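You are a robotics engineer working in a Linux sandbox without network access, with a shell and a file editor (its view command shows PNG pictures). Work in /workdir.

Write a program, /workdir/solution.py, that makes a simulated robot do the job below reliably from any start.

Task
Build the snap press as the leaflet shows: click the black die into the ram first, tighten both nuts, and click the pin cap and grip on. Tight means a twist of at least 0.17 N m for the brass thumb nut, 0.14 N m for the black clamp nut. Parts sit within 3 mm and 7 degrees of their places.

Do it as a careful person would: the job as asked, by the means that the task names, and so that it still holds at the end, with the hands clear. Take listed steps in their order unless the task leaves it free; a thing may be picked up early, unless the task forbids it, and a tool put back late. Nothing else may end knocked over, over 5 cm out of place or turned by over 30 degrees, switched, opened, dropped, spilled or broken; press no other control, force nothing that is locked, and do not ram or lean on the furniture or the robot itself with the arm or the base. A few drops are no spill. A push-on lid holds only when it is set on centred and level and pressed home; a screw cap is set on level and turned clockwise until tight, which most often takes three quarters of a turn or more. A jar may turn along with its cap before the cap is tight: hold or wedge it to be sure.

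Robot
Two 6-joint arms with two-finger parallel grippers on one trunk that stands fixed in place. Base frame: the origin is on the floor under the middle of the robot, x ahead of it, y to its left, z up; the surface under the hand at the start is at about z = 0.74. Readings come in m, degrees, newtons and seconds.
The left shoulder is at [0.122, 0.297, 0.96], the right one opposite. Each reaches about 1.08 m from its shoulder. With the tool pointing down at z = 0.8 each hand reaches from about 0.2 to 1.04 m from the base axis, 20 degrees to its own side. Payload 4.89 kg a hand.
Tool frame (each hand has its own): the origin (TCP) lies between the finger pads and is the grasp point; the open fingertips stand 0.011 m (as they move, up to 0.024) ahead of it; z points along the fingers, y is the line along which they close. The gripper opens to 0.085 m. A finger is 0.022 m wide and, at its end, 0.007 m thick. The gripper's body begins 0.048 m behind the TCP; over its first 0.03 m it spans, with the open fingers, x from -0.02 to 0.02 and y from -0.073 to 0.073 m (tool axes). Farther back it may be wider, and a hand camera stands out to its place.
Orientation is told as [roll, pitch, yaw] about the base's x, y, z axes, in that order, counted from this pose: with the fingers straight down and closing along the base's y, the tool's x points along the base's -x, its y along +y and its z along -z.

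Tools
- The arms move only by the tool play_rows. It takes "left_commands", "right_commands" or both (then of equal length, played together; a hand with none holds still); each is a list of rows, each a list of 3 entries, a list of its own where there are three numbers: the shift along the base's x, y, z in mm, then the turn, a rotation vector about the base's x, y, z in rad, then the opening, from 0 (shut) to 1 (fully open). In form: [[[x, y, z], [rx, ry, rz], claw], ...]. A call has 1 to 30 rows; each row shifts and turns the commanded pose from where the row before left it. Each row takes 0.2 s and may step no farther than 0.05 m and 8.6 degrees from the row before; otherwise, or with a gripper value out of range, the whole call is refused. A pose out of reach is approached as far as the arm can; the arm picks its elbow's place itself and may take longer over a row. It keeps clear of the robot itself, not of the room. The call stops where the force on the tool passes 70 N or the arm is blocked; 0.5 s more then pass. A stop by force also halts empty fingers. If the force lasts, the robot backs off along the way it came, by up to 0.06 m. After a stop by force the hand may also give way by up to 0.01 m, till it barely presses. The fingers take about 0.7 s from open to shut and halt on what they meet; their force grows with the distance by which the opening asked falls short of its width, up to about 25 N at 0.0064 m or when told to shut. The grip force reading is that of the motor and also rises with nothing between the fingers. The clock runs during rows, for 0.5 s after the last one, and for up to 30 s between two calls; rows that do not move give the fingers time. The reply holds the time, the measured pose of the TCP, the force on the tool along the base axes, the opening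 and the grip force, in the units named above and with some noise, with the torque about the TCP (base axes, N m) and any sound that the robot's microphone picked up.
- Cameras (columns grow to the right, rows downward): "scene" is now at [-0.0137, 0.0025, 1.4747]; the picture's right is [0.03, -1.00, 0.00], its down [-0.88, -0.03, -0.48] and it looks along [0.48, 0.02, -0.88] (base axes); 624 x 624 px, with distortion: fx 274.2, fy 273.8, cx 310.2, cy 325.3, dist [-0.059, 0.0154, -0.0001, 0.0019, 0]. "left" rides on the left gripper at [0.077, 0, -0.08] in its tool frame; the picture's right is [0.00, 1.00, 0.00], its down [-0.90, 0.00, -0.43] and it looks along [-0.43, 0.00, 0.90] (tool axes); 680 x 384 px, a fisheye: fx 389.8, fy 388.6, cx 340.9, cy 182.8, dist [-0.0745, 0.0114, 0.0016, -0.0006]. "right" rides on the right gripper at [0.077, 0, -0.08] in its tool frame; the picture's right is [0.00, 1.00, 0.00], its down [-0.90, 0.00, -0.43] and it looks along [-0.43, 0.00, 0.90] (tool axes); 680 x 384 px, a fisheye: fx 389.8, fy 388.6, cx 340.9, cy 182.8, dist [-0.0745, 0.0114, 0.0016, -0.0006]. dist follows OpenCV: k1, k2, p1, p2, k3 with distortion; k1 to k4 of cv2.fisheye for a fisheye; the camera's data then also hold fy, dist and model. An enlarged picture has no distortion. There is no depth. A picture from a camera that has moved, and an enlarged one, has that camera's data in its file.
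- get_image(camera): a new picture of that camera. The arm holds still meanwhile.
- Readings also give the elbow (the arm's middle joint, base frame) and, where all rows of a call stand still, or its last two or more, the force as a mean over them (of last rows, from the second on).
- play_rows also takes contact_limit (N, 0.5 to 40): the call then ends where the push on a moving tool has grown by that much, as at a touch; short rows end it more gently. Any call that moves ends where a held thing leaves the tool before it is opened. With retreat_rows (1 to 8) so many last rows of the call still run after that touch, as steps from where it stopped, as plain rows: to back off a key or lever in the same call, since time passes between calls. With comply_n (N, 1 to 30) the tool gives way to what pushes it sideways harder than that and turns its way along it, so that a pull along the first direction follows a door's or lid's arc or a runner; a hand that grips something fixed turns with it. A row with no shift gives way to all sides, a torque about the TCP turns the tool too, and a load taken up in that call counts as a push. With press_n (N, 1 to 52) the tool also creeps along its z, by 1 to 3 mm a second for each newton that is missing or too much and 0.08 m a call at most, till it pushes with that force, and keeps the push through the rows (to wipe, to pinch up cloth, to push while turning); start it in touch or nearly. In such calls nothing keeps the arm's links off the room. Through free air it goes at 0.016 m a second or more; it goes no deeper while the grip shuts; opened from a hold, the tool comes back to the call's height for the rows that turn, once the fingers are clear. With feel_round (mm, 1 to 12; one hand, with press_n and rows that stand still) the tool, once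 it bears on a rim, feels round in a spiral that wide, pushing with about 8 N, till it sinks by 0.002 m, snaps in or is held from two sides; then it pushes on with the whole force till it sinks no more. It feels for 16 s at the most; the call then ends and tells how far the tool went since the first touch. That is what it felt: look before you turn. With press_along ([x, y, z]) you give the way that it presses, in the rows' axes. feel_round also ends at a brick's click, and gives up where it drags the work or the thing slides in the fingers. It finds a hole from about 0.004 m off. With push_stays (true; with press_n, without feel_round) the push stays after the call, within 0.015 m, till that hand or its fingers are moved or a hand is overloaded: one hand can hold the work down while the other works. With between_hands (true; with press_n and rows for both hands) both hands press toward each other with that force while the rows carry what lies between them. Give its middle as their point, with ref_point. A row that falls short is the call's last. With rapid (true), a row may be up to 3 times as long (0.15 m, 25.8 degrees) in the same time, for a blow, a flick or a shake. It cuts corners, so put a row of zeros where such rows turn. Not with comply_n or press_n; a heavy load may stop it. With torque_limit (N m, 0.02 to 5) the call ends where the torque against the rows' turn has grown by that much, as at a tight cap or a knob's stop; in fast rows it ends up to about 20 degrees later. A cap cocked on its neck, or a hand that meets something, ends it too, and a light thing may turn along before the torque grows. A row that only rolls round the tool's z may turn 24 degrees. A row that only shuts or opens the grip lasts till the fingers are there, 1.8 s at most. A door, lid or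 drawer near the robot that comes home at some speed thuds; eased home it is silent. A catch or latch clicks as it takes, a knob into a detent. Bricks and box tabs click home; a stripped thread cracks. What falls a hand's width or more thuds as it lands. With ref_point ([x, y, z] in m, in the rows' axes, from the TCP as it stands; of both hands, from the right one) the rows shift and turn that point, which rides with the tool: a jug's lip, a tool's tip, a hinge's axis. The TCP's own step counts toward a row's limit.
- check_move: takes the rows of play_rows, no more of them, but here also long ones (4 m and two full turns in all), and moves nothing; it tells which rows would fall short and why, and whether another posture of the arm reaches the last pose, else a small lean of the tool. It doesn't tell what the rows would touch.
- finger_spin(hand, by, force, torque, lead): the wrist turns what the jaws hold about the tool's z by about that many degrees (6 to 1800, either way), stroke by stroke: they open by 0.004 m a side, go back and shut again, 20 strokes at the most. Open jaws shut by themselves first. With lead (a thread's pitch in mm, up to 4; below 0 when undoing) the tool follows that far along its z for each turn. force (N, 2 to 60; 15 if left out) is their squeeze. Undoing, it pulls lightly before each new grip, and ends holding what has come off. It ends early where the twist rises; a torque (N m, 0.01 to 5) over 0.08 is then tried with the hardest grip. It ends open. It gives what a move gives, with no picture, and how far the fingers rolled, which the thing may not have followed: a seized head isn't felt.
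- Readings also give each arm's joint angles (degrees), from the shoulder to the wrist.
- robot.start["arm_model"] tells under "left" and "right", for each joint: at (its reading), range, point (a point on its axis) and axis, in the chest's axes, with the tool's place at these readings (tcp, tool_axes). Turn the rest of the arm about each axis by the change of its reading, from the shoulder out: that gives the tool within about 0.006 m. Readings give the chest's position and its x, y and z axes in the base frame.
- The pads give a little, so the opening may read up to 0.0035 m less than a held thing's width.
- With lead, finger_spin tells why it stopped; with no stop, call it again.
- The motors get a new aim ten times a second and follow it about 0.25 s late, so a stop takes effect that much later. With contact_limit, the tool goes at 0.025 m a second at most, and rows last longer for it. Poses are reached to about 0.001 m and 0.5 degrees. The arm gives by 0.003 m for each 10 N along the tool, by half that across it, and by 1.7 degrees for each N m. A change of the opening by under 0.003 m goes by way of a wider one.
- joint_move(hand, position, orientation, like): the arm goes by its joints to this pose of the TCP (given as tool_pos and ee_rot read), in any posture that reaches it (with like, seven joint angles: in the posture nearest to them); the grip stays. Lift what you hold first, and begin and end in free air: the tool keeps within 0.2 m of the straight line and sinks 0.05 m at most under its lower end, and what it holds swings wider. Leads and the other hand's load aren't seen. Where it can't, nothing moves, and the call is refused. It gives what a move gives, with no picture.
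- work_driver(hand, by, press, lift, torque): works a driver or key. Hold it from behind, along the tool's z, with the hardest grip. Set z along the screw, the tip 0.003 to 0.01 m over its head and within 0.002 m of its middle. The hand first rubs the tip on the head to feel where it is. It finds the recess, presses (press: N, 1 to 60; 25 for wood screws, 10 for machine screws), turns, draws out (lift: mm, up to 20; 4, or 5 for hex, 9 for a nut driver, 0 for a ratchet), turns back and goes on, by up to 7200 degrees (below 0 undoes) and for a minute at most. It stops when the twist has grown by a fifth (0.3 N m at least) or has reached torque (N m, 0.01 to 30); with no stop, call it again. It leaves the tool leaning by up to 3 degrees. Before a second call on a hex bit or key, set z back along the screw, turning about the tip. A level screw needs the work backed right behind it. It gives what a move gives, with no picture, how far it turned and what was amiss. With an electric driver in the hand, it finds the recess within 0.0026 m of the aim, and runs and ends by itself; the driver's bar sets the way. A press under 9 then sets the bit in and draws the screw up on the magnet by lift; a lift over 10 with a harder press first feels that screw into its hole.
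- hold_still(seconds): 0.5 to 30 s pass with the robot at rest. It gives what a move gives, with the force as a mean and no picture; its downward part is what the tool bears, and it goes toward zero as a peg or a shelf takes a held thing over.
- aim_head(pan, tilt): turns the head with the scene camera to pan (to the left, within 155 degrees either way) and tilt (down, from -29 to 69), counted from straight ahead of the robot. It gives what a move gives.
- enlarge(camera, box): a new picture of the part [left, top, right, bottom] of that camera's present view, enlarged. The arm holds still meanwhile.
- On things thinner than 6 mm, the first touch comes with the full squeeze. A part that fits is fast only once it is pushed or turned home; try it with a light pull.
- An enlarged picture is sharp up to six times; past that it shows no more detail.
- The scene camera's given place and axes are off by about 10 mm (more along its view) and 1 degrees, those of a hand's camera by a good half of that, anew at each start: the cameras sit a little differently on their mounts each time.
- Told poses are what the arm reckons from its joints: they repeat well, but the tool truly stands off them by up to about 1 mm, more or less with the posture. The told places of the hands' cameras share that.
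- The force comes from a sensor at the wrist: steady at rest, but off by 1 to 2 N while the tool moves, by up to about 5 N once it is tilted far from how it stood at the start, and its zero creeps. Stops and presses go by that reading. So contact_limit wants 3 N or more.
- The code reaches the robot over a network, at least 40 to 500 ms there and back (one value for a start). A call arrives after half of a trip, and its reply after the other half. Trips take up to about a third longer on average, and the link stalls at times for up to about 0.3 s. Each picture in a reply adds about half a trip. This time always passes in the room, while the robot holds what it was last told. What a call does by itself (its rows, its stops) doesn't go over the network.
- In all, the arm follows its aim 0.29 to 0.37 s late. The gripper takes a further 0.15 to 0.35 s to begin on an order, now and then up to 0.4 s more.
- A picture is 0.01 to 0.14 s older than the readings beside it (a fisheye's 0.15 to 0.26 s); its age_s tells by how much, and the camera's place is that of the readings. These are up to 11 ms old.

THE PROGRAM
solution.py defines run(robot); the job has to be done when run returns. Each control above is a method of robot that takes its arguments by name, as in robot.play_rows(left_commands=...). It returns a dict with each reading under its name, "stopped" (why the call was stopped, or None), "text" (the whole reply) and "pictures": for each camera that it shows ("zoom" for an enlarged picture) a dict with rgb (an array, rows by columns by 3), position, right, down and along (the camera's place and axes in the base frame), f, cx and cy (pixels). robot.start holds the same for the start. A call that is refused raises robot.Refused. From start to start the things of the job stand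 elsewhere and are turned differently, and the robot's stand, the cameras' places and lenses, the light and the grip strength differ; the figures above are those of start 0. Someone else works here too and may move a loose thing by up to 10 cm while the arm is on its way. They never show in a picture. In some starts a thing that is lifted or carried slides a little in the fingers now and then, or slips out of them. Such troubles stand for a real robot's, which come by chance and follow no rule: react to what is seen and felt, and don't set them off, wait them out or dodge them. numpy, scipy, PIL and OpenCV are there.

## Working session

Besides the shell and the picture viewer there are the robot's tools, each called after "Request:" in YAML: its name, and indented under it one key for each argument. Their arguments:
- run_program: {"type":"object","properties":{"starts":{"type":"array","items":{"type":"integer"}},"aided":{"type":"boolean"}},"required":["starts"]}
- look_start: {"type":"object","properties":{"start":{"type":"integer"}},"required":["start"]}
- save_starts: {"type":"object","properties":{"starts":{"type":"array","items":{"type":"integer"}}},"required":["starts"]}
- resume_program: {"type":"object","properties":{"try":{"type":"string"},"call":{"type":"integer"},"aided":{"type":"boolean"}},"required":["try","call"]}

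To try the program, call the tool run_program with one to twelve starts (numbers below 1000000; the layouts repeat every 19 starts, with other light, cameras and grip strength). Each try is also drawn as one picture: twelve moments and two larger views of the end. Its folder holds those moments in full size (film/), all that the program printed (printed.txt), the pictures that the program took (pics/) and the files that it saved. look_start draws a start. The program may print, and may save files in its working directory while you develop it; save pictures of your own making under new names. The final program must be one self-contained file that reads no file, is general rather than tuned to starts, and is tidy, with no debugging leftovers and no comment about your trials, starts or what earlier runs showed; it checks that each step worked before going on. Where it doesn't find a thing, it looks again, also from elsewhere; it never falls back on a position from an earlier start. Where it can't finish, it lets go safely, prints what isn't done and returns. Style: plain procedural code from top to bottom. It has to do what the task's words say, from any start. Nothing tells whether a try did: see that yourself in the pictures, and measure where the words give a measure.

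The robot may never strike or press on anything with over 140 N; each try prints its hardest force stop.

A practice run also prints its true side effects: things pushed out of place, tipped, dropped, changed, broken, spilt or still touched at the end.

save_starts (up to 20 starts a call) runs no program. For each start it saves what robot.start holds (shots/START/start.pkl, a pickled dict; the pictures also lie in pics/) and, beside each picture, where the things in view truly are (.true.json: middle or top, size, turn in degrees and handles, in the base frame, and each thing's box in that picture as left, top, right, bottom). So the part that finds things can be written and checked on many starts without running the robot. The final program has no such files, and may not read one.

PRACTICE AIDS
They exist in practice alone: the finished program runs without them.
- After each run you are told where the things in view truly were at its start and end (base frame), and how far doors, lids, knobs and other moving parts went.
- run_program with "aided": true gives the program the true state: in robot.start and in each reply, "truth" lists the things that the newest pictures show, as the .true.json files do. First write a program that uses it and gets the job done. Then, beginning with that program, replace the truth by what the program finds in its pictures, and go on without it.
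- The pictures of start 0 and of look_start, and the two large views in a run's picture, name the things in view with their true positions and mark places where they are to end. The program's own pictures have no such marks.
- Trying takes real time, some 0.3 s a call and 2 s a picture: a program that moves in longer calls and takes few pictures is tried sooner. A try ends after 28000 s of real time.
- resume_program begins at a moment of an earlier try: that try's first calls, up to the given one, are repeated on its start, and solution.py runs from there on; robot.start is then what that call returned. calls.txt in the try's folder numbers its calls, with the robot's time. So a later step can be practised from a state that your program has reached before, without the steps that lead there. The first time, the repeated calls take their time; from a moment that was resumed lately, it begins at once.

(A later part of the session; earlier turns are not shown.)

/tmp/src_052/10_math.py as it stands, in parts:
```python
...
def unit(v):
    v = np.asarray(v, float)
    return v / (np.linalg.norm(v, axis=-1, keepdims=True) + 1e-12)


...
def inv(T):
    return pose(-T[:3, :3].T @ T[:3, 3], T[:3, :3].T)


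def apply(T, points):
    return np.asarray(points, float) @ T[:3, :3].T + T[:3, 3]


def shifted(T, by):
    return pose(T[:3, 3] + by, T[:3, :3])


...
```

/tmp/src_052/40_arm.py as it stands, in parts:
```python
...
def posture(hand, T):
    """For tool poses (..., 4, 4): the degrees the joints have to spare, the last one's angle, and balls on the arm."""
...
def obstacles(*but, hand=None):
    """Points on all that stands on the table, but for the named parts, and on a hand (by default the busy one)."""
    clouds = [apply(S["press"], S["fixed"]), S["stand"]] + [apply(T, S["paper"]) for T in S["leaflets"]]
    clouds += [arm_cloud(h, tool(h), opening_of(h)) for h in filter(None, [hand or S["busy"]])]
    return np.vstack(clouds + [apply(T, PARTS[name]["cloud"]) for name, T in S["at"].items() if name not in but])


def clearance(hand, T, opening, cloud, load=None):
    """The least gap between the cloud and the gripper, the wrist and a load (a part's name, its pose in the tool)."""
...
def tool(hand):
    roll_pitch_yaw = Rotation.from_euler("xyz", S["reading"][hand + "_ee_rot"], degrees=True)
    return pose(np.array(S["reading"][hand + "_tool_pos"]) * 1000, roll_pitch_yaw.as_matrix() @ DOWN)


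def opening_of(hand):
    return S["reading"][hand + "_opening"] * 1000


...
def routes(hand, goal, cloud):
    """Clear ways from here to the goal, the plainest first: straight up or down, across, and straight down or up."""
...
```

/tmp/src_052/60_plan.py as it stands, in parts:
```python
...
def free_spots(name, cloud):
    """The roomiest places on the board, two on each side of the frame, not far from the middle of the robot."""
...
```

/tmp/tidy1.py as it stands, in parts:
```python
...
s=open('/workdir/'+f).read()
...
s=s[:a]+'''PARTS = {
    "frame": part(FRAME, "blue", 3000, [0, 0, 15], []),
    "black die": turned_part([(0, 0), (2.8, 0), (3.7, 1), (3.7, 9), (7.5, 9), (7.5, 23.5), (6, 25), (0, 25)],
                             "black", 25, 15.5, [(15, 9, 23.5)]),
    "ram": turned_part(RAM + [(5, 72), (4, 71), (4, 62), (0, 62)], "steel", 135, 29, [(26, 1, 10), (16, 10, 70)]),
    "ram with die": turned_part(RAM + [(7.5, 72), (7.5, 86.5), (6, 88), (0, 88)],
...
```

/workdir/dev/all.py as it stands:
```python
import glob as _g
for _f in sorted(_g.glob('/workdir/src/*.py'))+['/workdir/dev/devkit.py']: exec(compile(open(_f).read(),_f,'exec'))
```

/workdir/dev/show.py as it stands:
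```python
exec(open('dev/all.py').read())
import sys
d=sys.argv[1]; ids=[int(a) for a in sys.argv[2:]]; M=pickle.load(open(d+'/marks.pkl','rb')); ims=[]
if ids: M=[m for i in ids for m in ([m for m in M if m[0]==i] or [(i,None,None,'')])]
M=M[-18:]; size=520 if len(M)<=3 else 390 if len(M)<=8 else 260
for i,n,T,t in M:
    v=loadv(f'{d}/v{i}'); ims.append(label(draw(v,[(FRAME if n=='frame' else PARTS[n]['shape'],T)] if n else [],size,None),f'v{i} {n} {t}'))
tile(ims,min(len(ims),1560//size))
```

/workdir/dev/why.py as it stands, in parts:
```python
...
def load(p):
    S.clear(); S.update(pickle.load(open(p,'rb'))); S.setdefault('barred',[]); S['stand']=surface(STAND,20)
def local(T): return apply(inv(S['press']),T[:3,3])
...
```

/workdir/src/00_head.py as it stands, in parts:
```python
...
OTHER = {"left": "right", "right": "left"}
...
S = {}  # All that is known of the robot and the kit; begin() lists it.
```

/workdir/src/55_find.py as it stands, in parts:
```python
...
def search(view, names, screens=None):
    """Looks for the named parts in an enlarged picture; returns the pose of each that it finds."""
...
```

```bash
cd /workdir && cat src/60_plan.py; ls runs/053_start383/*.state runs/053_start390/no* runs/053_start396/no*; sed -n 605,622p runs/053_start383/calls.txt | cut -c1-160
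```

```text
# ---------------------------------------------------------------- choosing grasps

def pad_places(spots, centre, grams, reach):
    """(cost, x, z) for places of the TCP at which the pads bear on some of the spots; all is in the tool's axes."""
    low, high, places = spots.min(0), spots.max(0), []
    step = max(3, (high[0] - low[0]) / 9)
    sideways = int(((high[0] - low[0]) / 2 + 7) / step)
    for x in (low[0] + high[0]) / 2 + step * np.arange(-sideways, sideways + 1):
        for z in np.arange(low[2] + 4, high[2] + 11, max(1.5, (high[2] - low[2]) / 12)) - reach:
            on = spots[(abs(spots[:, 0] - x) < 10.5) & (abs(spots[:, 2] - z - reach + 18.5) < 17.5)]
            if len(on) > 6:
                mid = on.mean(0)
                spread = np.sqrt(((on - mid) ** 2).sum(1).mean())
                strain = grams * np.linalg.norm((centre - mid)[::2]) / (spread + 1) / 1000
                depth = z + reach - mid[2]
                cost = 0.6 * max(4.5 - spread, 0) + strain + ((mid[0] - x) / 9) ** 2
                places.append((cost + 0.5 * max(5.5 - depth, 0) + 0.02 * depth, x, z))
    return places


def grasps(name):
    """The ways to hold a part: tool poses in the part's axes, the part's widths there, and how poor each hold is."""
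    if name not in S["grasps"]:
        info, found = PARTS[name], []
        for (width, points, axes), lean in ((hold, lean) for hold in info["holds"] for lean in range(0, 360, 15)):
            endwise = info["spins"] and axes[2, 2] < 0.5
            if endwise and lean:
                continue
            R, spots, boxes = axes @ turn(Y, lean), points @ turn(Y, lean), gripper(width + 2.4)
            cloud, y = info["cloud"] @ R, spots[:, 1].min()
            for cost, x, z in pad_places(spots, info["centre"] @ R, info["grams"], tip(width)):
                local = cloud - [x, y, z]
                local[:, 1] = abs(local[:, 1])
                gap = lambda boxes: box_gap(local, boxes[:, 0], boxes[:, 1])
                if cost < 4 and gap(boxes[:2]) > 0.8 and gap(boxes[2:]) > 3:
                    flips = (0,) if info["spins"] and not endwise else (0, 180)
                    found += [(pose(R @ [x, y, z], R @ turn(Z, flip)), width, cost + endwise) for flip in flips]
        S["grasps"][name] = [np.array(column) for column in zip(*found)]
    return S["grasps"][name]


def station(name, T, cloud, hands=HANDS, way=None, suits=None, extra=0.0):
    """What each hand and grasp costs with the part at T: lying loose, or in its seat, which it enters along way (mm).

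    suits(tool poses, grasps) adds a cost of its own. The gaps to the cloud are looked into later, for the best only.
    """
    G, widths, _ = grasps(name)
    spins = np.array([T])
    if PARTS[name]["spins"]:
        T = T @ pose(axes=turn(Z, heading(T[2, :2]) * (abs(T[2, 2]) < 0.9999)))
        spins = np.array([T @ pose(axes=turn(Z, a)) for a in range(0, 360, 15)])
    down, askew = (np.einsum("sj,gj->gs", spins[:, 2, :3], G[:, :3, i]) for i in (2, 1))
    if way is None:
        g, s = np.nonzero((down < -0.45) & (abs(askew) < 0.24))
    else:
        g, s = np.nonzero((down < 0.1) & ((abs(askew) < 0.4) | (name == "lever")))
    W = spins[s] @ G[g]
    base = (np.degrees(np.arccos(np.clip(-down[g, s], -1, 1))) / 42) ** 2 + 3 * abs(askew[g, s]) + extra
    for width in np.unique(widths):
        same = widths[g] == width
        room = np.minimum(headroom(W[same], width, 2), headroom(W[same], width + 9, None) - 2)
        base[same] += np.where(room < 1.2, np.inf, 0.3 * np.maximum(3 - room, 0))
    base = base + (suits(W, G[g]) if suits else 0)
    g, s, W, base = (a[np.isfinite(base)] for a in (g, s, W, base))
    cost = np.full((2, len(G), len(spins)), np.inf, np.float32)
    for hand in hands:
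        spare, last, balls = posture(hand, W)
        lifted, wrist_height = W + pose(60 * Z) - np.eye(4), balls[..., 2].min(-1) - S["press"][2, 3]
        spare = np.min([spare, posture(hand, lifted)[0], (wrist_height - 70) / 2], axis=0)
        over = np.maximum(-SIDE[hand] * W[:, 1, 3], -SIDE[hand] * balls[:, 1, 1])
        strained = np.maximum(25 - spare, 0) * 0.04 + np.maximum(10 - spare, 0) * 0.2
        strained = strained + (last / 150) ** 2 * 0.5 + np.maximum(over - 120, 0) / 70
        cost[HANDS.index(hand), g, s] = base + np.where((spare < 2) | (over > 330), np.inf, strained)
    aside = apply(inv(S["press"]), middle(name, T))[1]
    return dict(spins=spins, cost=cost, best=cost.min(2), cloud=cloud, way=way, sure={},
                across=np.where([[aside < 85], [aside > -85]], np.inf, 0))


def backed(W, by):
    """The tool pose W, drawn back along the fingers."""
    return shifted(W, -by * W[:3, 2])


def look_into(name, place, h, g):
    """Adds the cost of tight gaps for a grasp's best turn at a station; True if that had been done already."""
    s = place["cost"][h, g].argmin()
    if (h, g, s) in place["sure"]:
        return True
    G, widths, _ = grasps(name)
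    hand, W, way = HANDS[h], place["spins"][s] @ G[g], place["way"]
    if way is None:
        poses = W, backed(W, 14), backed(W, 35), backed(W, HOVER), shifted(W, 15 * Z), shifted(W, 45 * Z)
        opening, least = widths[g] + 7, 1.3
    else:
        poses = W, shifted(W, -way / 2), shifted(W, -way), backed(W, 14), backed(W, 35)
        opening, least = widths[g] + 8, 0.8
    gap = 99
    for T in poses:
        gap = min(gap, clearance(hand, T, opening, place["cloud"]))
        if gap < least or posture(hand, T)[0] < 1:
            gap = -np.inf
            break
    alike = lambda T: np.linalg.norm((T - W)[:3, 3]) < 130 and np.linalg.norm((T - W)[:3, :3]) < 0.7
    barred = any(which == hand and alike(T) for which, T in S["barred"])
    if gap < 0 or barred or clearance(hand, W, widths[g], place["cloud"]) < least:
        place["cost"][h, g, s] = np.inf
    else:
        place["cost"][h, g, s] += 0.15 * max(3 + 7 * (way is None) - gap, 0) + 0.5 * max(5 * (way is None) - gap, 0)
    place["sure"][h, g, s] = W
    place["best"][h, g] = place["cost"][h, g].min()
    return False


def free_spots(name, cloud):
    """The roomiest places on the board, two on each side of the frame, not far from the middle of the robot."""
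    local = apply(inv(S["press"]), cloud)
    tall = cKDTree(local[local[:, 2] > 2, :2])
    margin = min(PARTS[name]["size"], 45) + 14
    x, y = np.meshgrid(np.arange(-170 + margin, 111 - margin, 10), np.arange(-430 + margin, 431 - margin, 10))
    spots = np.c_[x.ravel(), y.ravel()]
    room = tall.query(spots)[0]
    world = apply(S["press"], np.c_[spots, 0 * room])
    worth = np.minimum(room, 100) - 0.1 * np.linalg.norm(world[:, :2] - [470, 0], axis=1)
    chosen = []
    for side in (1, -1, 1, -1):
        chosen.append(world[np.where(side * spots[:, 1] > 90, worth, -np.inf).argmax()])
        worth[np.linalg.norm(world - chosen[-1], axis=1) < 130] = -np.inf
    return chosen


def resting(name, spot, down, yaw):
    """The pose of the part as it lies on the spot with its direction down pointing down."""
    R = turn(Z, yaw) @ swing(down, -Z)
    T = pose(spot - R @ PARTS[name]["centre"], R)
    return shifted(T, (spot[2] - apply(T, PARTS[name]["skin"])[:, 2].min()) * Z)


def stopovers(name, cloud, hands, downs=None, drop=0):
    """Stations at which the part can be set down on the board, or let go of drop mm above it."""
    info, places = PARTS[name], []
    tall = cKDTree(cloud[cloud[:, 2] > S["press"][2, 3] + 2, :2])
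    for spot in free_spots(name, cloud):
        for down in downs or info["rests"]:
            upright = info["spins"] and abs(down[2]) > 0.99
            for yaw in [0] if upright else range(0, 360, 30):
                T = resting(name, spot, down, yaw)
                points = apply(T, info["skin"])
                foot = points[points[:, 2] < spot[2] + 0.7]
                tippy = (middle(name, T)[2] - spot[2]) / max(np.ptp(foot[:, :2], axis=0).max(), 1)
                if tippy < 3 and tall.query(points[:, :2])[0].min() > 14 and floor(points, -8).min() > spot[2] - 1:
                    extra = 0.3 * tippy + 0.3 * (info["spins"] and not upright)
                    places.append(station(name, shifted(T, drop * Z), cloud, hands, extra=extra))
    return places


def plan(name, goals, hands, own_side=False):
    """The first leg of the best way to take a part to one of the goal stations, with up to two stopovers.

    With own_side, the last leg begins on its hand's side of the frame. Returns the hand, the grasp's number, the
    tool's poses at both ends and whether the leg ends at a goal; None if there is no way.
    """
    cloud, poor = obstacles(name), grasps(name)[2]
    start, stops, drops = station(name, S["at"][name], cloud, hands), [], [0, 6]
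    across_cost = lambda place, k: place["across"] if own_side and k == 0 else 0
    leaving = lambda place, layers, k: place["best"] + poor + layers[k] + across_cost(place, k)
    for _ in range(6000):
        arrivals = [np.array([goal["best"] for goal in goals])]
        layers = [arrivals[0].min(0)]
        for k in range(2 * bool(stops)):
            arrivals.append(np.array([stop["best"] + leaving(stop, layers, k).min() + 2.5 for stop in stops]))
            layers.append(arrivals[-1].min(0))
        total = np.array([leaving(start, layers, k) for k in range(len(layers))])
        depth, h, g = np.unravel_index(total.argmin(), total.shape)
        if drops and np.isfinite(start["best"]).any() and total.min() > (7 if len(drops) == 2 else 40):
            stops = stopovers(name, cloud, hands, drop=drops.pop(0))
            continue
        if not np.isfinite(total.min()):
            break
        legs = [(start, h, g)]
        for k in range(depth, -1, -1):
            place = (stops if k else goals)[arrivals[k][:, h, g].argmin()]
            legs.append((place, h, g))
            if k:
                h, g = np.unravel_index(leaving(place, layers, k - 1).argmin(), place["best"].shape)
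                legs.append((place, h, g))
        if all([look_into(name, *leg) for leg in legs]):
            ends = [place["sure"][h, g, place["cost"][h, g].argmin()] for place, h, g in legs[:2]]
            return HANDS[legs[0][1]], legs[0][2], ends[0], ends[1], depth == 0
    return None
runs/053_start383/noway613.state
runs/053_start383/noway618.state
runs/053_start383/room622.state
runs/053_start383/room647.state
runs/053_start383/step0.state
runs/053_start383/step1.state
runs/053_start383/step10.state
runs/053_start383/step11.state
runs/053_start383/step12.state
runs/053_start383/step13.state
runs/053_start383/step2.state
runs/053_start383/step3.state
runs/053_start383/step4.state
runs/053_start383/step5.state
runs/053_start383/step6.state
runs/053_start383/step7.state
runs/053_start383/step8.state
runs/053_start383/step9.state
runs/053_start383/trouble647.state
runs/053_start390/noway535.state
runs/053_start396/noway547.state
605 1186.6 s play_rows
606 1186.7 s enlarge
607 1188.9 s play_rows
608 1188.9 s enlarge
609 1194.3 s play_rows
610 1194.7 s check_move
611 1198.8 s play_rows
612 1199.4 s check_move
613 1203.0 s play_rows
614 1208.5 s play_rows
615 1209.1 s check_move
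616 1215.8 s play_rows
617 1216.2 s check_move
618 1222.9 s play_rows
619 1229.2 s check_move
620 1233.9 s play_rows
621 1235.5 s play_rows
622 1235.6 s enlarge
```

View /workdir/runs/053_start383/film.png

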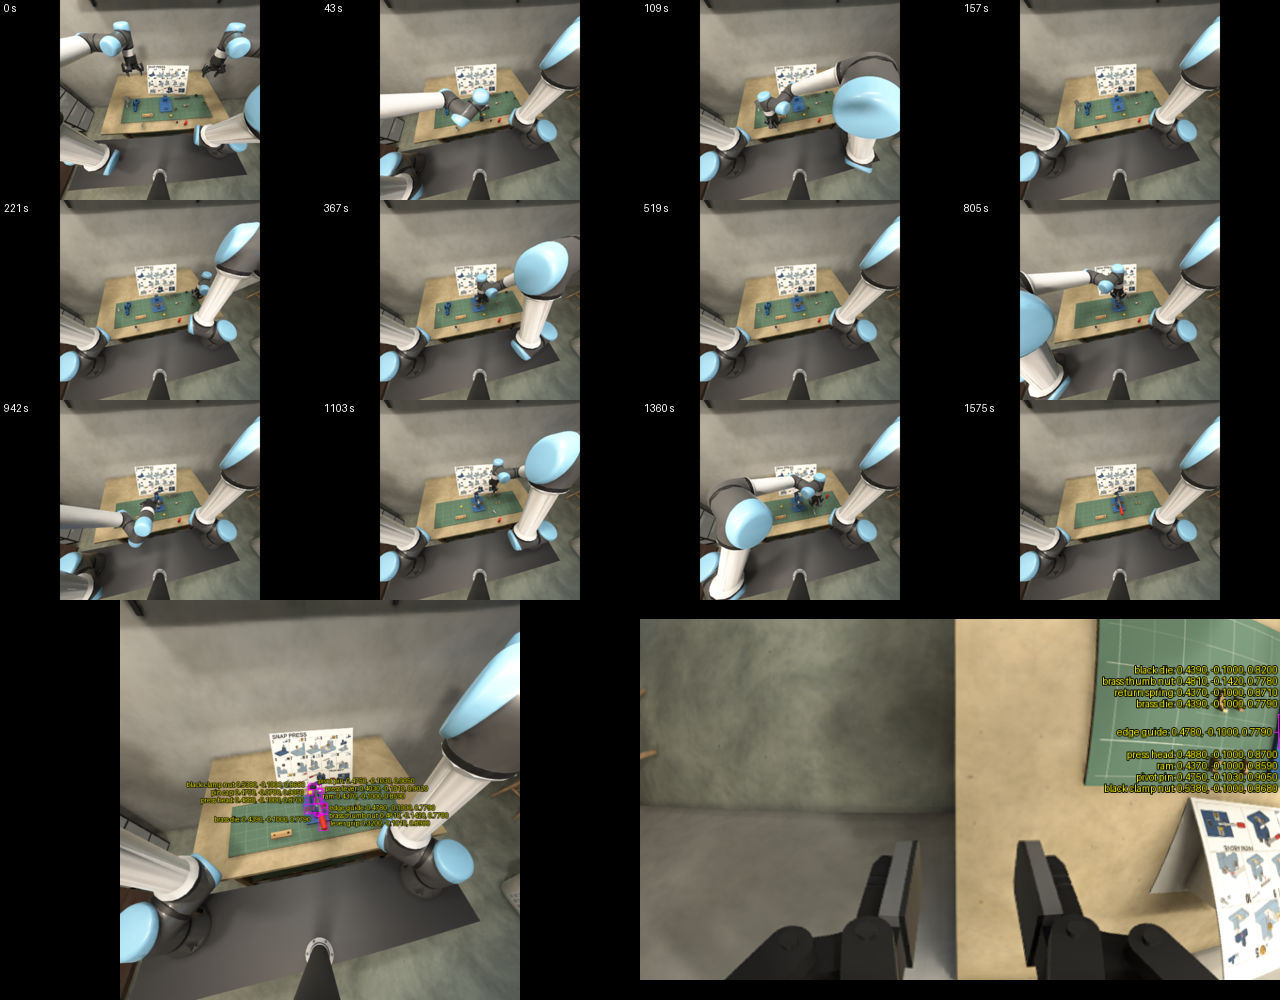

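```bash
cd /workdir && cat > /tmp/n1.py <<'EOF'
exec(open('/workdir/dev/why.py').read())
for f in ('053_start383/noway613','053_start390/noway535','053_start396/noway547'):
    load('/workdir/runs/'+f+'.state'); h,g=S['goal']; cloud=obstacles(hand=OTHER[h]); op=max(S['claw'][h],opening_of(h))
    print(f,'press',S['press'][:3,3].round(),'left at',local(tool('left')).round(),tool('left')[:3,2].round(2),tool('left')[:3,0].round(2),'right at',local(tool(h)).round(),'goal x',g[:3,0].round(2),'op',op)
    print('  gaps up',[round(float(clearance(h,shifted(g,z*Z),op,cloud))) for z in range(0,400,30)])
    print('  spare  ',[round(float(posture(h,shifted(g,z*Z))[0])) for z in range(0,400,30)])
    print('  gaps right',[round(float(clearance(h,shifted(g,-z*Y),op,cloud))) for z in range(0,300,30)],[round(float(posture(h,shifted(g,-z*Y))[0])) for z in range(0,300,30)])
    print('  routes',len(list(zip(range(3),routes(h,g,cloud)))))
    print('  spots',[apply(inv(S['press']),s).round()[:2].tolist() for s in free_spots('pin',obstacles('pin'))])
EOF
python3 /tmp/n1.py; grep -h "loose pin" runs/053*/log.txt runs/052*/log.txt | grep "tilt 80" | sed 's/.*at //' | awk '{printf "%s %s %s | ", $1,$2,$3} END{print ""}'
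```

```text
053_start383/noway613 press [ 487. -100.  749.] left at [-106.    1.  177.] [ 0.28 -0.01 -0.96] [-0.96  0.   -0.28] right at [ -48. -200.  340.] goal x [-0.85 -0.51  0.09] op 27
  gaps up [8, 0, 0, 0, 0, 6, 19, 20, 27, 31, 44, 60, 78, 96]
  spare   [23, 25, 27, 30, 33, 37, 36, 35, 35, 35, 35, 35, 36, 37]
  gaps right [8, 35, 62, 80, 76, 87, 99, 99, 99, 99] [23, 20, 19, 17, 16, 15, 15, 15, 15, 15]
  routes 0
  spots [[33.0, 273.0], [-117.0, -297.0], [-77.0, 343.0], [-117.0, -147.0]]
053_start390/noway535 press [537. -50. 750.] left at [-109.   -1.  182.] [ 0.03  0.   -1.  ] [-1.    0.01 -0.03] right at [ -95. -251.  339.] goal x [-1.    0.03  0.09] op 46.300000000000004
  gaps up [19, 4, 0, 0, 0, 5, 15, 15, 15, 15, 18, 24, 40, 59]
  spare   [32, 34, 36, 39, 41, 45, 45, 44, 44, 44, 44, 44, 45, 45]
  gaps right [19, 45, 76, 78, 87, 76, 48, 27, 17, 22] [32, 30, 28, 26, 25, 24, 23, 23, 23, 23]
  routes 0
  spots [[-7.0, 283.0], [-117.0, -297.0], [-107.0, 373.0], [33.0, -317.0]]
053_start396/noway547 press [ 588. -100.  750.] left at [-106.    0.  177.] [ 0.28 -0.   -0.96] [-0.96  0.   -0.28] right at [-147. -201.  340.] goal x [-1.   -0.01  0.09] op 46.1
  gaps up [14, 2, 0, 0, 1, 9, 23, 26, 35, 37, 43, 51, 66, 85]
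  spare   [36, 38, 40, 43, 45, 48, 49, 48, 48, 47, 47, 48, 48, 49]
  gaps right [14, 40, 76, 75, 83, 93, 106, 99, 99, 99] [36, 34, 33, 32, 31, 31, 30, 31, 31, 32]
  routes 0
  spots [[-7.0, 283.0], [-117.0, -297.0], [-117.0, 353.0], [-117.0, -147.0]]
[-150.5 -159.88 3.46] | [-151. -158.57 3.49] | [-150.85 -158.37 3.53] | [-152.13 -158.33 3.56] | [-154.38 -138.71 3.55] | [-153. -142.19 3.47] | [-156.49 -297.97 3.46] | [-156.67 -298.16 3.4 | [-149.06 -155.7 3.52] | [-149.47 -156.33 3.39] | [ 13.72 -284.06 | [ 13.66 -284.97 | [ 34.48 -97.59 | [ 34.94 -97.56 | [ -31.34 -331.12 | [ -30.41 -328.32 | [-154.84 -138.51 3.44] | [-154.25 -140.36 3.44] | [-155.23 -138.8 3.51] | [-155.66 -138.9 3.56] | [ -35.16 -347.01 | [ -35.06 -346.81 | [-154.57 -138.97 3.48] | [-154.84 -138.55 3.46] | [-154.62 -136.38 3.53] | [-154.61 -136.97 3.46] | [ 14.96 -356.77 | [ 14.67 -357.55 | [-154.07 -297.65 3.56] | [-154.24 -297.53 3.5 | [-150.34 -158.31 3.52] | [-150.52 -158.61 3.51] | [-154.39 -148.26 3.59] | [-154.11 -299.51 3.52] | [-153.92 -299.31 3.53] | [ -36.18 -347.3 | [ -36.45 -347.43 | [-155.39 -137.78 3.49] | [-155.61 -138.01 3.5 | [-154.56 -138. 3.49] | [-156.92 -137.88 3.53] | [-156.48 -137.09 3.5 | [-156.73 -138.4 3.51] | [-156.64 -138.48 3.51] | [-155.41 -136.98 3.49] | [-155.31 -136.98 3.49] | [-154.1 -137.42 3.48] | [-153.69 -137.38 3.46] | 
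```

```bash
cd /workdir && dev/brief.sh runs/053_start38[3-8] | grep -v "pinch\|^times" | cut -c1-170 | head -120
```

```text
=== runs/053_start383
 [138 223s] loose thumb nut v34 l 1.15 moved 79.6 [-60.94 51.18 -0.07] at [ -77.38 -347.64 0.01] tilt 0.0
 [159 251s] push short 10.8 calls 4 aside [-0.73 -0.25 -0. ] load [-1.17 -0.69 6.3 ]
 [244 512s] play_rows left {} at [ 3.73 212.29 226.26] F [ 0.8 -0.5 -0.1] M [0.09 0.14 0. ] op 18.8 {'stopped': 'stopped in row 10 (left hand): the held thing left', 'hea
LOST head 31.6
 [245 513s] SEEK ['head']
 [255 519s] sought {'head': ([-44.0, 305.0, 0.0], 0)}
 [296 587s] sight frame v59 s 0.44 n 166 d seat [ 0.95 0.03 -0.02] [-0. 0.02 0. ]
 [307 602s] push short 10.8 calls 4 aside [ 0.45 0.43 -0. ] load [ 0.28 -0.87 5.55]
 [348 731s] confirm clamp nut v61 s 0.69 n 218 [ 50.91 -1.69 110.75] off seat [ 0.94 -1.77 0.75] tilt 0.5 yaw 53.8
 [443 906s] play_rows left {} at [-11.08 132.2 241.56] F [ 1.6 0.8 -0.8] M [-0.09 0.22 -0.08] op 16.8 {'stopped': 'stopped in row 18 (left hand): the held thing left', 'h
LOST ram with die 29.6
 [444 907s] SEEK ['ram with die']
 [454 914s] sought {'ram with die': ([29.0, 144.0, 14.0], 94)}
 [496 995s] push short 4.6 calls 3 aside [-1.1 0.32 -0.02] load [-0.26 0.2 4.36]
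 [613 1203s] NOWAY right [ -99.67 -129.89 99.5 ] [-0.08 -0.05 -1. ]
 [618 1223s] NOWAY right [ -99.67 -129.89 99.5 ] [-0.08 -0.05 -1. ]
 [622 1236s] ROOM pin [-151. -158.57 3.49]
 [647 1279s] ROOM pin [-150.85 -158.37 3.53]
TROUBLE 647 RuntimeError no hand can take the pin to its place
 [648 1282s] ASIDE lever
=== runs/053_start384
 [80 144s] confirm black die v22 s 0.98 n 86 [ 64.53 117.15 65.03] off seat [ 0.59 -0.36 2. ] tilt 0.3 yaw -60.1
 [160 285s] push short 11.0 calls 4 aside [-0.06 -0.17 -0. ] load [-0.91 -0.2 5.36]
 [208 502s] confirm thumb nut v38 s 0.86 n 178 [ -8.27 -44.25 21.99] off seat [-1.26 -2.21 0.99] tilt 0.2 yaw 15.0
 [286 642s] sight frame v48 s 0.40 n 83 d seat [ 0.41 -0.34 -0.01] [ 0. 0.01 -0. ]
 [294 656s] push short 10.8 calls 4 aside [-0.29 0.27 0. ] load [-0.52 -0.39 5.37]
 [334 801s] confirm clamp nut v49 s 0.71 n 218 [ 50.36 -3.07 110.55] off seat [ 0.37 -3.13 0.55] tilt 0.4 yaw 54.3
 [367 870s] loose spring v50 l 1.17 moved 8.7 [ 0.93 2.54 -0.04] at [118.76 134.94 2.67] tilt 90.0
 [391 912s] confirm spring v55 s 0.85 n 170 [-48.5 0.01 109.66] off seat [-0.04 -0.05 1.84] tilt 1.0 yaw 0.4
 [417 967s] loose ram with die v59 l 1.10 moved 7.3 [ 2.5 -5.36 -2.14] at [ 12.65 310. 13.41] tilt 94.0
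 [444 1026s] push short 4.8 calls 3 aside [0.1 0.49 0. ] load [-0.25 -0.15 4.02]
 [624 1340s] confirm cap v95 s 0.91 n 104 [-13.16 14.89 156.25] off seat [0.08 1.31 2.17] tilt 0.6 yaw -76.0
 [625 1340s] confirm pin v96 s 0.84 n 74 [-11.85 24.41 155.74] off seat [1.46 0.83 1.75] tilt 0.3 yaw -73.3
=== runs/053_start386
 [47 94s] SEEK ['edge guide']
 [61 115s] sought {'edge guide': ([-77.0, 398.0, -3.0], 2)}
 [174 336s] confirm edge guide v44 s 0.79 n 281 [-8.96 -1.25 15.04] off seat [-2.03 -1.23 -0.03] tilt 0.9 yaw -0.0
 [188 360s] sight frame v48 s 0.47 n 61 d seat [0.2 0.9 0.01] [ 0. 0. -0.]
 [194 372s] push short 11.3 calls 4 aside [0.25 0.51 0. ] load [-0.57 0.84 5.56]
 [328 743s] push short 11.1 calls 4 aside [0.8 0.51 0. ] load [-0.5 0.09 5.25]
 [451 1066s] loose ram with die v70 l 1.16 moved 7.0 [-4.56 -3.03 -2.23] at [ -98.85 -177.76 13.47] tilt 94.0
 [482 1148s] push short 5.1 calls 3 aside [-1.33 -0.12 -0.02] load [-0.04 0.06 4.03]
 [660 1498s] confirm cap v106 s 0.93 n 125 [-13.6 15.55 155.49] off seat [0.26 1.95 0.42] tilt 1.1 yaw -90.3
 [661 1498s] confirm pin v107 s 0.81 n 72 [-12.38 25.44 155.62] off seat [1.73 1.85 0.44] tilt 0.4 yaw -166.6
 [673 1527s] play_rows right {} at [ 6.83 -460.94 66.66] F [-0.1 0.8 0.2] M [-0.1 -0.01 0. ] op 14.8 {'heard': 'thud'}
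LOST grip 27.5
=== runs/053_start387
 [47 94s] SEEK ['head']
 [55 94s] sought {'head': ([90.0, 489.0, -6.0], 4)}
LOST brass die 25.5
 [91 186s] loose brass die v32 l 1.13 moved 19.6 [-10.81 -16.22 -0.03] at [140.63 59.98 15.02] tilt 180.0
LOST edge guide 48.7
 [233 496s] confirm edge guide v56 s 0.82 n 354 [-5.2 0.77 14.94] off seat [ 1.67 0.75 -0.18] tilt 1.5 yaw -0.0
 [257 538s] push short 11.8 calls 4 aside [-0.2 -0.04 0. ] load [-0.75 -0.85 5.44]
 [344 832s] loose head v62 l 1.14 moved 14.4 [ 3.78 -3.09 -1.48] at [ 98.19 479.02 -6.53] tilt 7.8
 [355 847s] play_rows left {} at [ 60.3 451.12 225.36] F [-0.1 -0.3 0.5] M [ 0.06 -0.01 -0.02] op 17.6 {'stopped': 'stopped in row 9 (left hand): the held thing left ', '
LOST head 31.6
 [356 848s] SEEK ['head']
 [396 919s] sought {'head': ([96.0, 480.0, -7.0], 8)}
LOST head 31.099999999999998
 [408 936s] SEEK ['head']
 [418 940s] sought {'head': ([101.0, 476.0, -6.0], 8)}
 [443 990s] confirm head v92 s 0.81 n 277 [-47.67 0.91 73.76] off seat [ 1.92 0.79 -0.35] tilt 1.0 yaw -0.1
 [468 1032s] push short 10.9 calls 4 aside [ 0.62 -0.18 -0. ] load [-0.83 -0.51 5.32]
 [547 1230s] loose spring v101 l 0.87 moved 74.0 [ 17.23 -51.26 0.01] at [-122.48 15.98 -0.6 ] tilt 0.0
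 [607 1343s] loose ram with die v111 l 1.14 moved 6.7 [-4.15 2.73 -2.06] at [ -8.55 333.8 13.44] tilt 94.0
 [620 1368s] in hand ram with die v114 l 0.68 mid [19.12 0.21 41.39] d [-0.08 0.11 0.17] [-0.04 0.09 0.03] op 25.5 Fz 3.5 tool [-0.19 0.47 0.6 ]
 [634 1406s] push short 4.2 calls 3 aside [-0.69 -0.51 -0.01] load [-0.12 0.26 4.36]
 [805 1705s] confirm pin v144 s 0.90 n 148 [-12.62 24.03 156.48] off seat [-0.76 -2.2 1.27] tilt 0.5 yaw -127.5
=== runs/053_start388
 [137 232s] loose thumb nut v34 l 1.13 moved 70.2 [69.56 9.59 -0.07] at [ -27.65 -397.26 0. ] tilt 0.0
 [156 258s] push short 11.2 calls 4 aside [-0.33 -0.11 0. ] load [-0.99 -0.46 5.55]
 [285 584s] push short 11.1 calls 5 aside [ 0.11 0.04 -0. ] load [ 1.57 -0.2 7.26]
 [323 712s] confirm clamp nut v51 s 0.66 n 218 [ 49.76 -0.28 111.9 ] off seat [-0.19 -0.23 1.9 ] tilt 0.4 yaw 54.2
 [391 832s] play_rows right {} at [ 5.25 -354.38 70.8 ] F [0.57 1.07 0.54] M [-0.12 -0.23 0.04] op 5.9 {'stopped': 'stopped in row 28 (right hand): the held thing lef', '
LOST ram with die 20.400000000000002
 [392 834s] SEEK ['ram with die']
 [414 865s] sought {'ram with die': ([22.0, -412.0, 14.0], 94)}
 [443 927s] push short 5.8 calls 4 aside [-1.25 0.95 -0.02] load [-0.06 -0.28 6.37]
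```

```bash
cd /workdir && dev/brief.sh runs/053_start39* | grep -v "pinch\|^times\|push short 1[01]\.\|push short [45]\." | cut -c1-170 | head -120
```

```text
=== runs/053_start390
 [341 883s] confirm clamp nut v54 s 0.68 n 218 [ 49.51 1.32 111.61] off seat [-0.52 1.26 1.61] tilt 0.5 yaw 50.7
 [417 1039s] loose ram with die v63 l 1.12 moved 7.3 [-2.33 4.95 -1.98] at [ 37.74 195.18 13.43] tilt 94.0
 [535 1309s] NOWAY right [ -95.84 -139.8 99.49] [-0.09 0. -1. ]
 [538 1317s] loose pin v84 l 0.72 moved 2.6 [ 0.55 1.12 -0.01] at [-154.25 -140.36 3.44] tilt 80.3
 [548 1337s] in hand pin v86 l 0.69 mid [ 7.97 0.22 27.47] d [ 0.07 -0.89 -0.02] [-0.09 0.31 0.09] op 19.6 Fz -0.4 tool [ 0.38 -0.72 0.13]
 [614 1450s] confirm pin v94 s 0.77 n 128 [-12.92 23.65 156.78] off seat [-1.83 -0.93 0.99] tilt 1.1 yaw 97.1
=== runs/053_start391
 [130 234s] loose thumb nut v34 l 1.15 moved 55.4 [ -8.46 -54.73 -0.06] at [-129.65 -148.01 0.01] tilt 0.1
 [490 1033s] in hand lever v76 l 1.10 mid [-0.85 -0.46 25.64] d [0.22 0.19 3.85] [-0.01 -0.02 -0.18] op 11.9 Fz -1.8 tool [ 0.17 -0.45 0.44]
 [602 1205s] confirm cap v95 s 0.93 n 106 [-12.97 16.03 155.65] off seat [0.3 2.09 0.95] tilt 1.4 yaw -104.5
=== runs/053_start393
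 [196 464s] confirm thumb nut v36 s 0.84 n 178 [ -7.92 -41.74 22.69] off seat [-0.9 0.3 1.69] tilt 0.2 yaw 15.6
=== runs/053_start394
 [104 200s] loose edge guide v27 l 1.10 moved 7.2 [-4.83 -2.25 4.19] at [-145.18 352.04 -0.1 ] tilt 0.0
 [261 602s] loose clamp nut v44 l 0.88 moved 6.2 [ 5.44 2.77 -0.22] at [ 81.51 -414.14 0.01] tilt 0.0
 [323 768s] confirm clamp nut v50 s 0.68 n 218 [ 49.24 2.25 111.48] off seat [-0.78 2.21 1.48] tilt 0.4 yaw 50.4
 [448 1022s] loose pin v65 l 0.72 moved 1.0 [-0.36 -0.92 0.05] at [ -30.42 -176.92 18.07] tilt 90.0
 [612 1291s] confirm cap v94 s 0.91 n 106 [-11.6 17.02 155.01] off seat [-0.12 2.12 -0.1 ] tilt 0.6 yaw -73.2
 [620 1308s] loose grip v96 l 1.24 moved 6.9 [ 6.4 -2.35 0.09] at [ -78.68 -418.39 0.13] tilt 0.2
 [650 1353s] confirm grip v102 s 0.88 n 212 [-138.52 -1.72 150.65] off seat [-1.73 0.3 1.68] tilt 0.6 yaw -173.6
=== runs/053_start396
 [547 1326s] NOWAY right [ -95.55 -135.56 99.54] [-0.09 -0. -1. ]
=== runs/053_start397
 [99 180s] loose edge guide v27 l 1.25 moved 11.7 [-5.65 -2.44 7.26] at [-184.21 149.63 -2.78] tilt 11.5
 [319 713s] confirm clamp nut v49 s 0.67 n 218 [ 49.24 0.3 111.8 ] off seat [-0.73 0.25 1.8 ] tilt 0.4 yaw 50.4
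 [363 787s] sight head v53 s 0.49 n 133 d seat [ 0.15 -0.2 0.01] [ 0. 0. -0.]
 [607 1224s] confirm grip v96 s 0.88 n 206 [-139.25 -0.33 150.86] off seat [-1.76 0.43 0.34] tilt 0.1 yaw -174.5
=== runs/053_start398
 [116 236s] loose edge guide v27 l 1.16 moved 6.6 [-2.84 -0.95 4.82] at [-161.08 135.3 -0.38] tilt 0.1
 [250 610s] loose head v38 l 1.17 moved 8.8 [ 1.15 -4.01 -0.16] at [-15.21 297.67 -0.02] tilt 0.0
 [302 704s] push short 12.7 calls 5 aside [ 0.34 0.19 -0. ] load [-0.69 -0.78 7.06]
 [307 714s] push short 9.5 calls 3 aside [-1.12 -0.55 0. ] load [-4.04 -1.17 5.2 ]
 [337 827s] confirm clamp nut v49 s 0.70 n 218 [ 50.08 -1.46 112.22] off seat [ 0.11 -1.46 2.22] tilt 0.1 yaw 54.2
 [590 1334s] play_rows left {} at [ 19.83 135.33 197.09] F [ 1.6 -0.4 0.9] M [ 0.12 0.09 -0.14] op 10.4 {'stopped': 'stopped in row 16 (left hand): the held thing left', 
LOST cap 24.400000000000002
 [591 1335s] SEEK ['cap']
 [602 1344s] sought {'cap': ([75.0, 169.0, 10.0], 90)}
```

```bash
cd /workdir && cat > /tmp/c1.py <<'EOF'
exec(open('/workdir/dev/why.py').read())
import glob,os,collections
vec=lambda s:np.array([float(x) for x in s.split()])
R=collections.defaultdict(list)
for d in sorted(glob.glob('/workdir/runs/04[6-8]_*')+glob.glob('/workdir/runs/05[23]*')):
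    if not os.path.exists(d+'/step0.state'): continue
    load(d+'/step0.state')
    for l in open(d+'/log.txt'):
        m=re.search(r'confirm (.*) v(\d+) s ([\d.]+) n (\d+) \[(.*?)\] off seat \[(.*?)\] tilt ([\d.]+)',l)
        if not m: continue
        v=pickle.load(open(f'{d}/v{m[2]}.pkl','rb')); off=vec(m[6]); ray=unit(apply(S['press'],vec(m[5]))-v['T'][:3,3])
        R[m[1]].append((round(float(np.linalg.norm(off-0.6*(off@ray)*ray)),2),float(m[7]),float(m[3]),d[-8:]))
for n,r in R.items():
    print(n,len(r),'off',[x[0] for x in sorted(r)[-5:]],'tilt',sorted(x[1] for x in r)[-4:],'support',sorted(x[2] for x in r)[:4])
EOF
python3 /tmp/c1.py
```

```text
black die 51 off [1.36, 1.52, 1.55, 1.81, 2.04] tilt [0.3, 0.3, 0.4, 0.7] support [0.55, 0.81, 0.83, 0.83]
brass die 51 off [1.43, 1.84, 1.88, 1.97, 2.89] tilt [0.3, 0.3, 0.3, 0.7] support [0.77, 0.77, 0.78, 0.78]
edge guide 50 off [1.72, 1.8, 1.98, 2.0, 2.37] tilt [1.5, 1.5, 1.6, 1.6] support [0.69, 0.72, 0.73, 0.74]
thumb nut 52 off [1.83, 1.84, 1.86, 2.19, 2.25] tilt [0.5, 0.5, 0.5, 0.5] support [0.78, 0.78, 0.79, 0.79]
head 49 off [1.45, 1.54, 1.6, 2.01, 2.04] tilt [1.1, 1.2, 1.2, 1.2] support [0.68, 0.68, 0.69, 0.71]
clamp nut 51 off [2.7, 2.74, 2.87, 4.39, 5.29] tilt [0.9, 1.0, 1.1, 1.3] support [0.61, 0.62, 0.65, 0.65]
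spring 49 off [1.14, 1.27, 1.33, 1.36, 1.62] tilt [1.2, 1.3, 1.4, 1.4] support [0.61, 0.72, 0.74, 0.74]
ram with die 50 off [0.8, 0.81, 0.85, 1.77, 118.81] tilt [0.6, 0.7, 0.7, 141.0] support [0.0, 0.77, 0.78, 0.78]
cap 48 off [1.4, 1.66, 1.87, 1.98, 2.17] tilt [1.4, 1.4, 1.5, 1.6] support [0.87, 0.9, 0.9, 0.91]
pin 48 off [1.88, 1.94, 1.96, 2.12, 2.57] tilt [1.0, 1.0, 1.1, 1.7] support [0.62, 0.63, 0.65, 0.68]
grip 47 off [1.01, 1.11, 1.11, 1.21, 1.23] tilt [0.8, 0.9, 0.9, 1.0] support [0.82, 0.83, 0.84, 0.84]
```

```bash
cd /workdir && grep -H "confirm clamp nut" runs/04[6-8]*/log.txt runs/05[23]*/log.txt | python3 -c "
import sys,re,numpy as np
L=[(np.linalg.norm([float(x) for x in re.search(r'off seat \[(.*?)\]',l)[1].split()]),l.strip()[5:170]) for l in sys.stdin]
for n,l in sorted(L)[-8:]: print('%.1f'%n,l)"; awk '/== 6 /,/== 8 /' runs/053_start384/log.txt | cut -c1-200 | grep -v "play_rows"; python3 dev/show.py runs/053_start384 38 48 49
```

```text
2.7 047_start8/log.txt:  [358 788s] confirm clamp nut v50 s 0.70 n 215 [ 52.65  -0.89 109.69] off seat [ 2.54 -0.95 -0.31] tilt 1.0 yaw 54.5
2.7 046_start7/log.txt:  [381 973s] confirm clamp nut v61 s 0.70 n 218 [ 50.93   2.3  111.26] off seat [0.91 2.26 1.26] tilt 0.3 yaw 50.7
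2.8 053_start394/log.txt:  [323 768s] confirm clamp nut v50 s 0.68 n 218 [ 49.24   2.25 111.48] off seat [-0.78  2.21  1.48] tilt 0.4 yaw 50.4
2.8 046_start6/log.txt:  [377 906s] confirm clamp nut v61 s 0.65 n 218 [ 50.81  -2.58 110.34] off seat [ 0.81 -2.63  0.34] tilt 0.4 yaw 54.4
2.9 047_start4/log.txt:  [479 954s] confirm clamp nut v89 s 0.67 n 218 [ 51.16  -2.34 111.05] off seat [ 1.13 -2.47  1.05] tilt 0.9 yaw 54.4
3.2 053_start384/log.txt:  [334 801s] confirm clamp nut v49 s 0.71 n 218 [ 50.36  -3.07 110.55] off seat [ 0.37 -3.13  0.55] tilt 0.4 yaw 54.3
7.0 047_start5/log.txt:  [423 957s] confirm clamp nut v81 s 0.62 n 215 [ 50.57   0.69 116.92] off seat [0.53 0.59 6.92] tilt 0.7 yaw 50.6
9.0 052_start309/log.txt:  [330 757s] confirm clamp nut v55 s 0.71 n 218 [ 50.22   0.3  118.95] off seat [0.1  0.25 8.95] tilt 0.8 yaw 54.2
  [270 614s] == 6 put the head on the column True
  [270 614s] plan clamp nut ('right', 0, 0, 'last') 0.1s
  [276 627s] loose clamp nut v45 l 0.95 moved 2.8 [-2.68 -0.72  0.03] at [ -90.38 -372.04    0.04] tilt 0.0
  [282 635s] in hand clamp nut v46 l 0.98 mid [-0.21 -1.02 17.4 ] d [-0.15 -1.02 -0.09] [ 0.03 -0.1  -0.  ] op 32.5 Fz -0.1 tool [-0.16 -0.23  0.13]
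  [282 635s] vantage clamp nut [0. 0. 0.] tool z [-0. -0. -1.] x [-0.58 -0.81  0.  ]
  [285 642s] in hand clamp nut v47 l 0.88 mid [-0.03 -0.74 17.33] d [ 0.19  0.28 -0.07] [ 0.05 -0.36  0.  ] op 32.5 Fz 0.1 tool [0.65 0.53 0.13]
  [286 642s] sight frame v48 s 0.40 n 83 d seat [ 0.41 -0.34 -0.01] [ 0.    0.01 -0.  ]
  [294 656s] push short 10.8 calls 4 aside [-0.29  0.27  0.  ] load [-0.52 -0.39  5.37]
  [300 667s] push short 6.9 calls 4 aside [ 1.07 -1.55 -0.  ] load [-0.93 -2.68  5.03]
  [301 668s] slid clamp nut True off [ 1.02 -1.77  6.91] origin [ 51.42  -2.12 116.91] load [ 0.44 -0.38  0.82]
  [334 801s] confirm clamp nut v49 s 0.71 n 218 [ 50.36  -3.07 110.55] off seat [ 0.37 -3.13  0.55] tilt 0.4 yaw 54.3
  [335 802s] == 7 screw the clamp nut on True
  [361 848s] pinch ('clamp nut', 0.29400000000000004) 0.355 -0,5/-1,4 3,9/-0,8 4,14/-1,13 4,19/-2,19 7,23/-1,22 7,26/1,25 9,28/2,27 9,28/2,28 10,31/3,28 11,31/2,30 9,29/4,30 10,30/3,28 11,31/4,30 10,2
  [362 849s] == 8 tighten the clamp nut True
```

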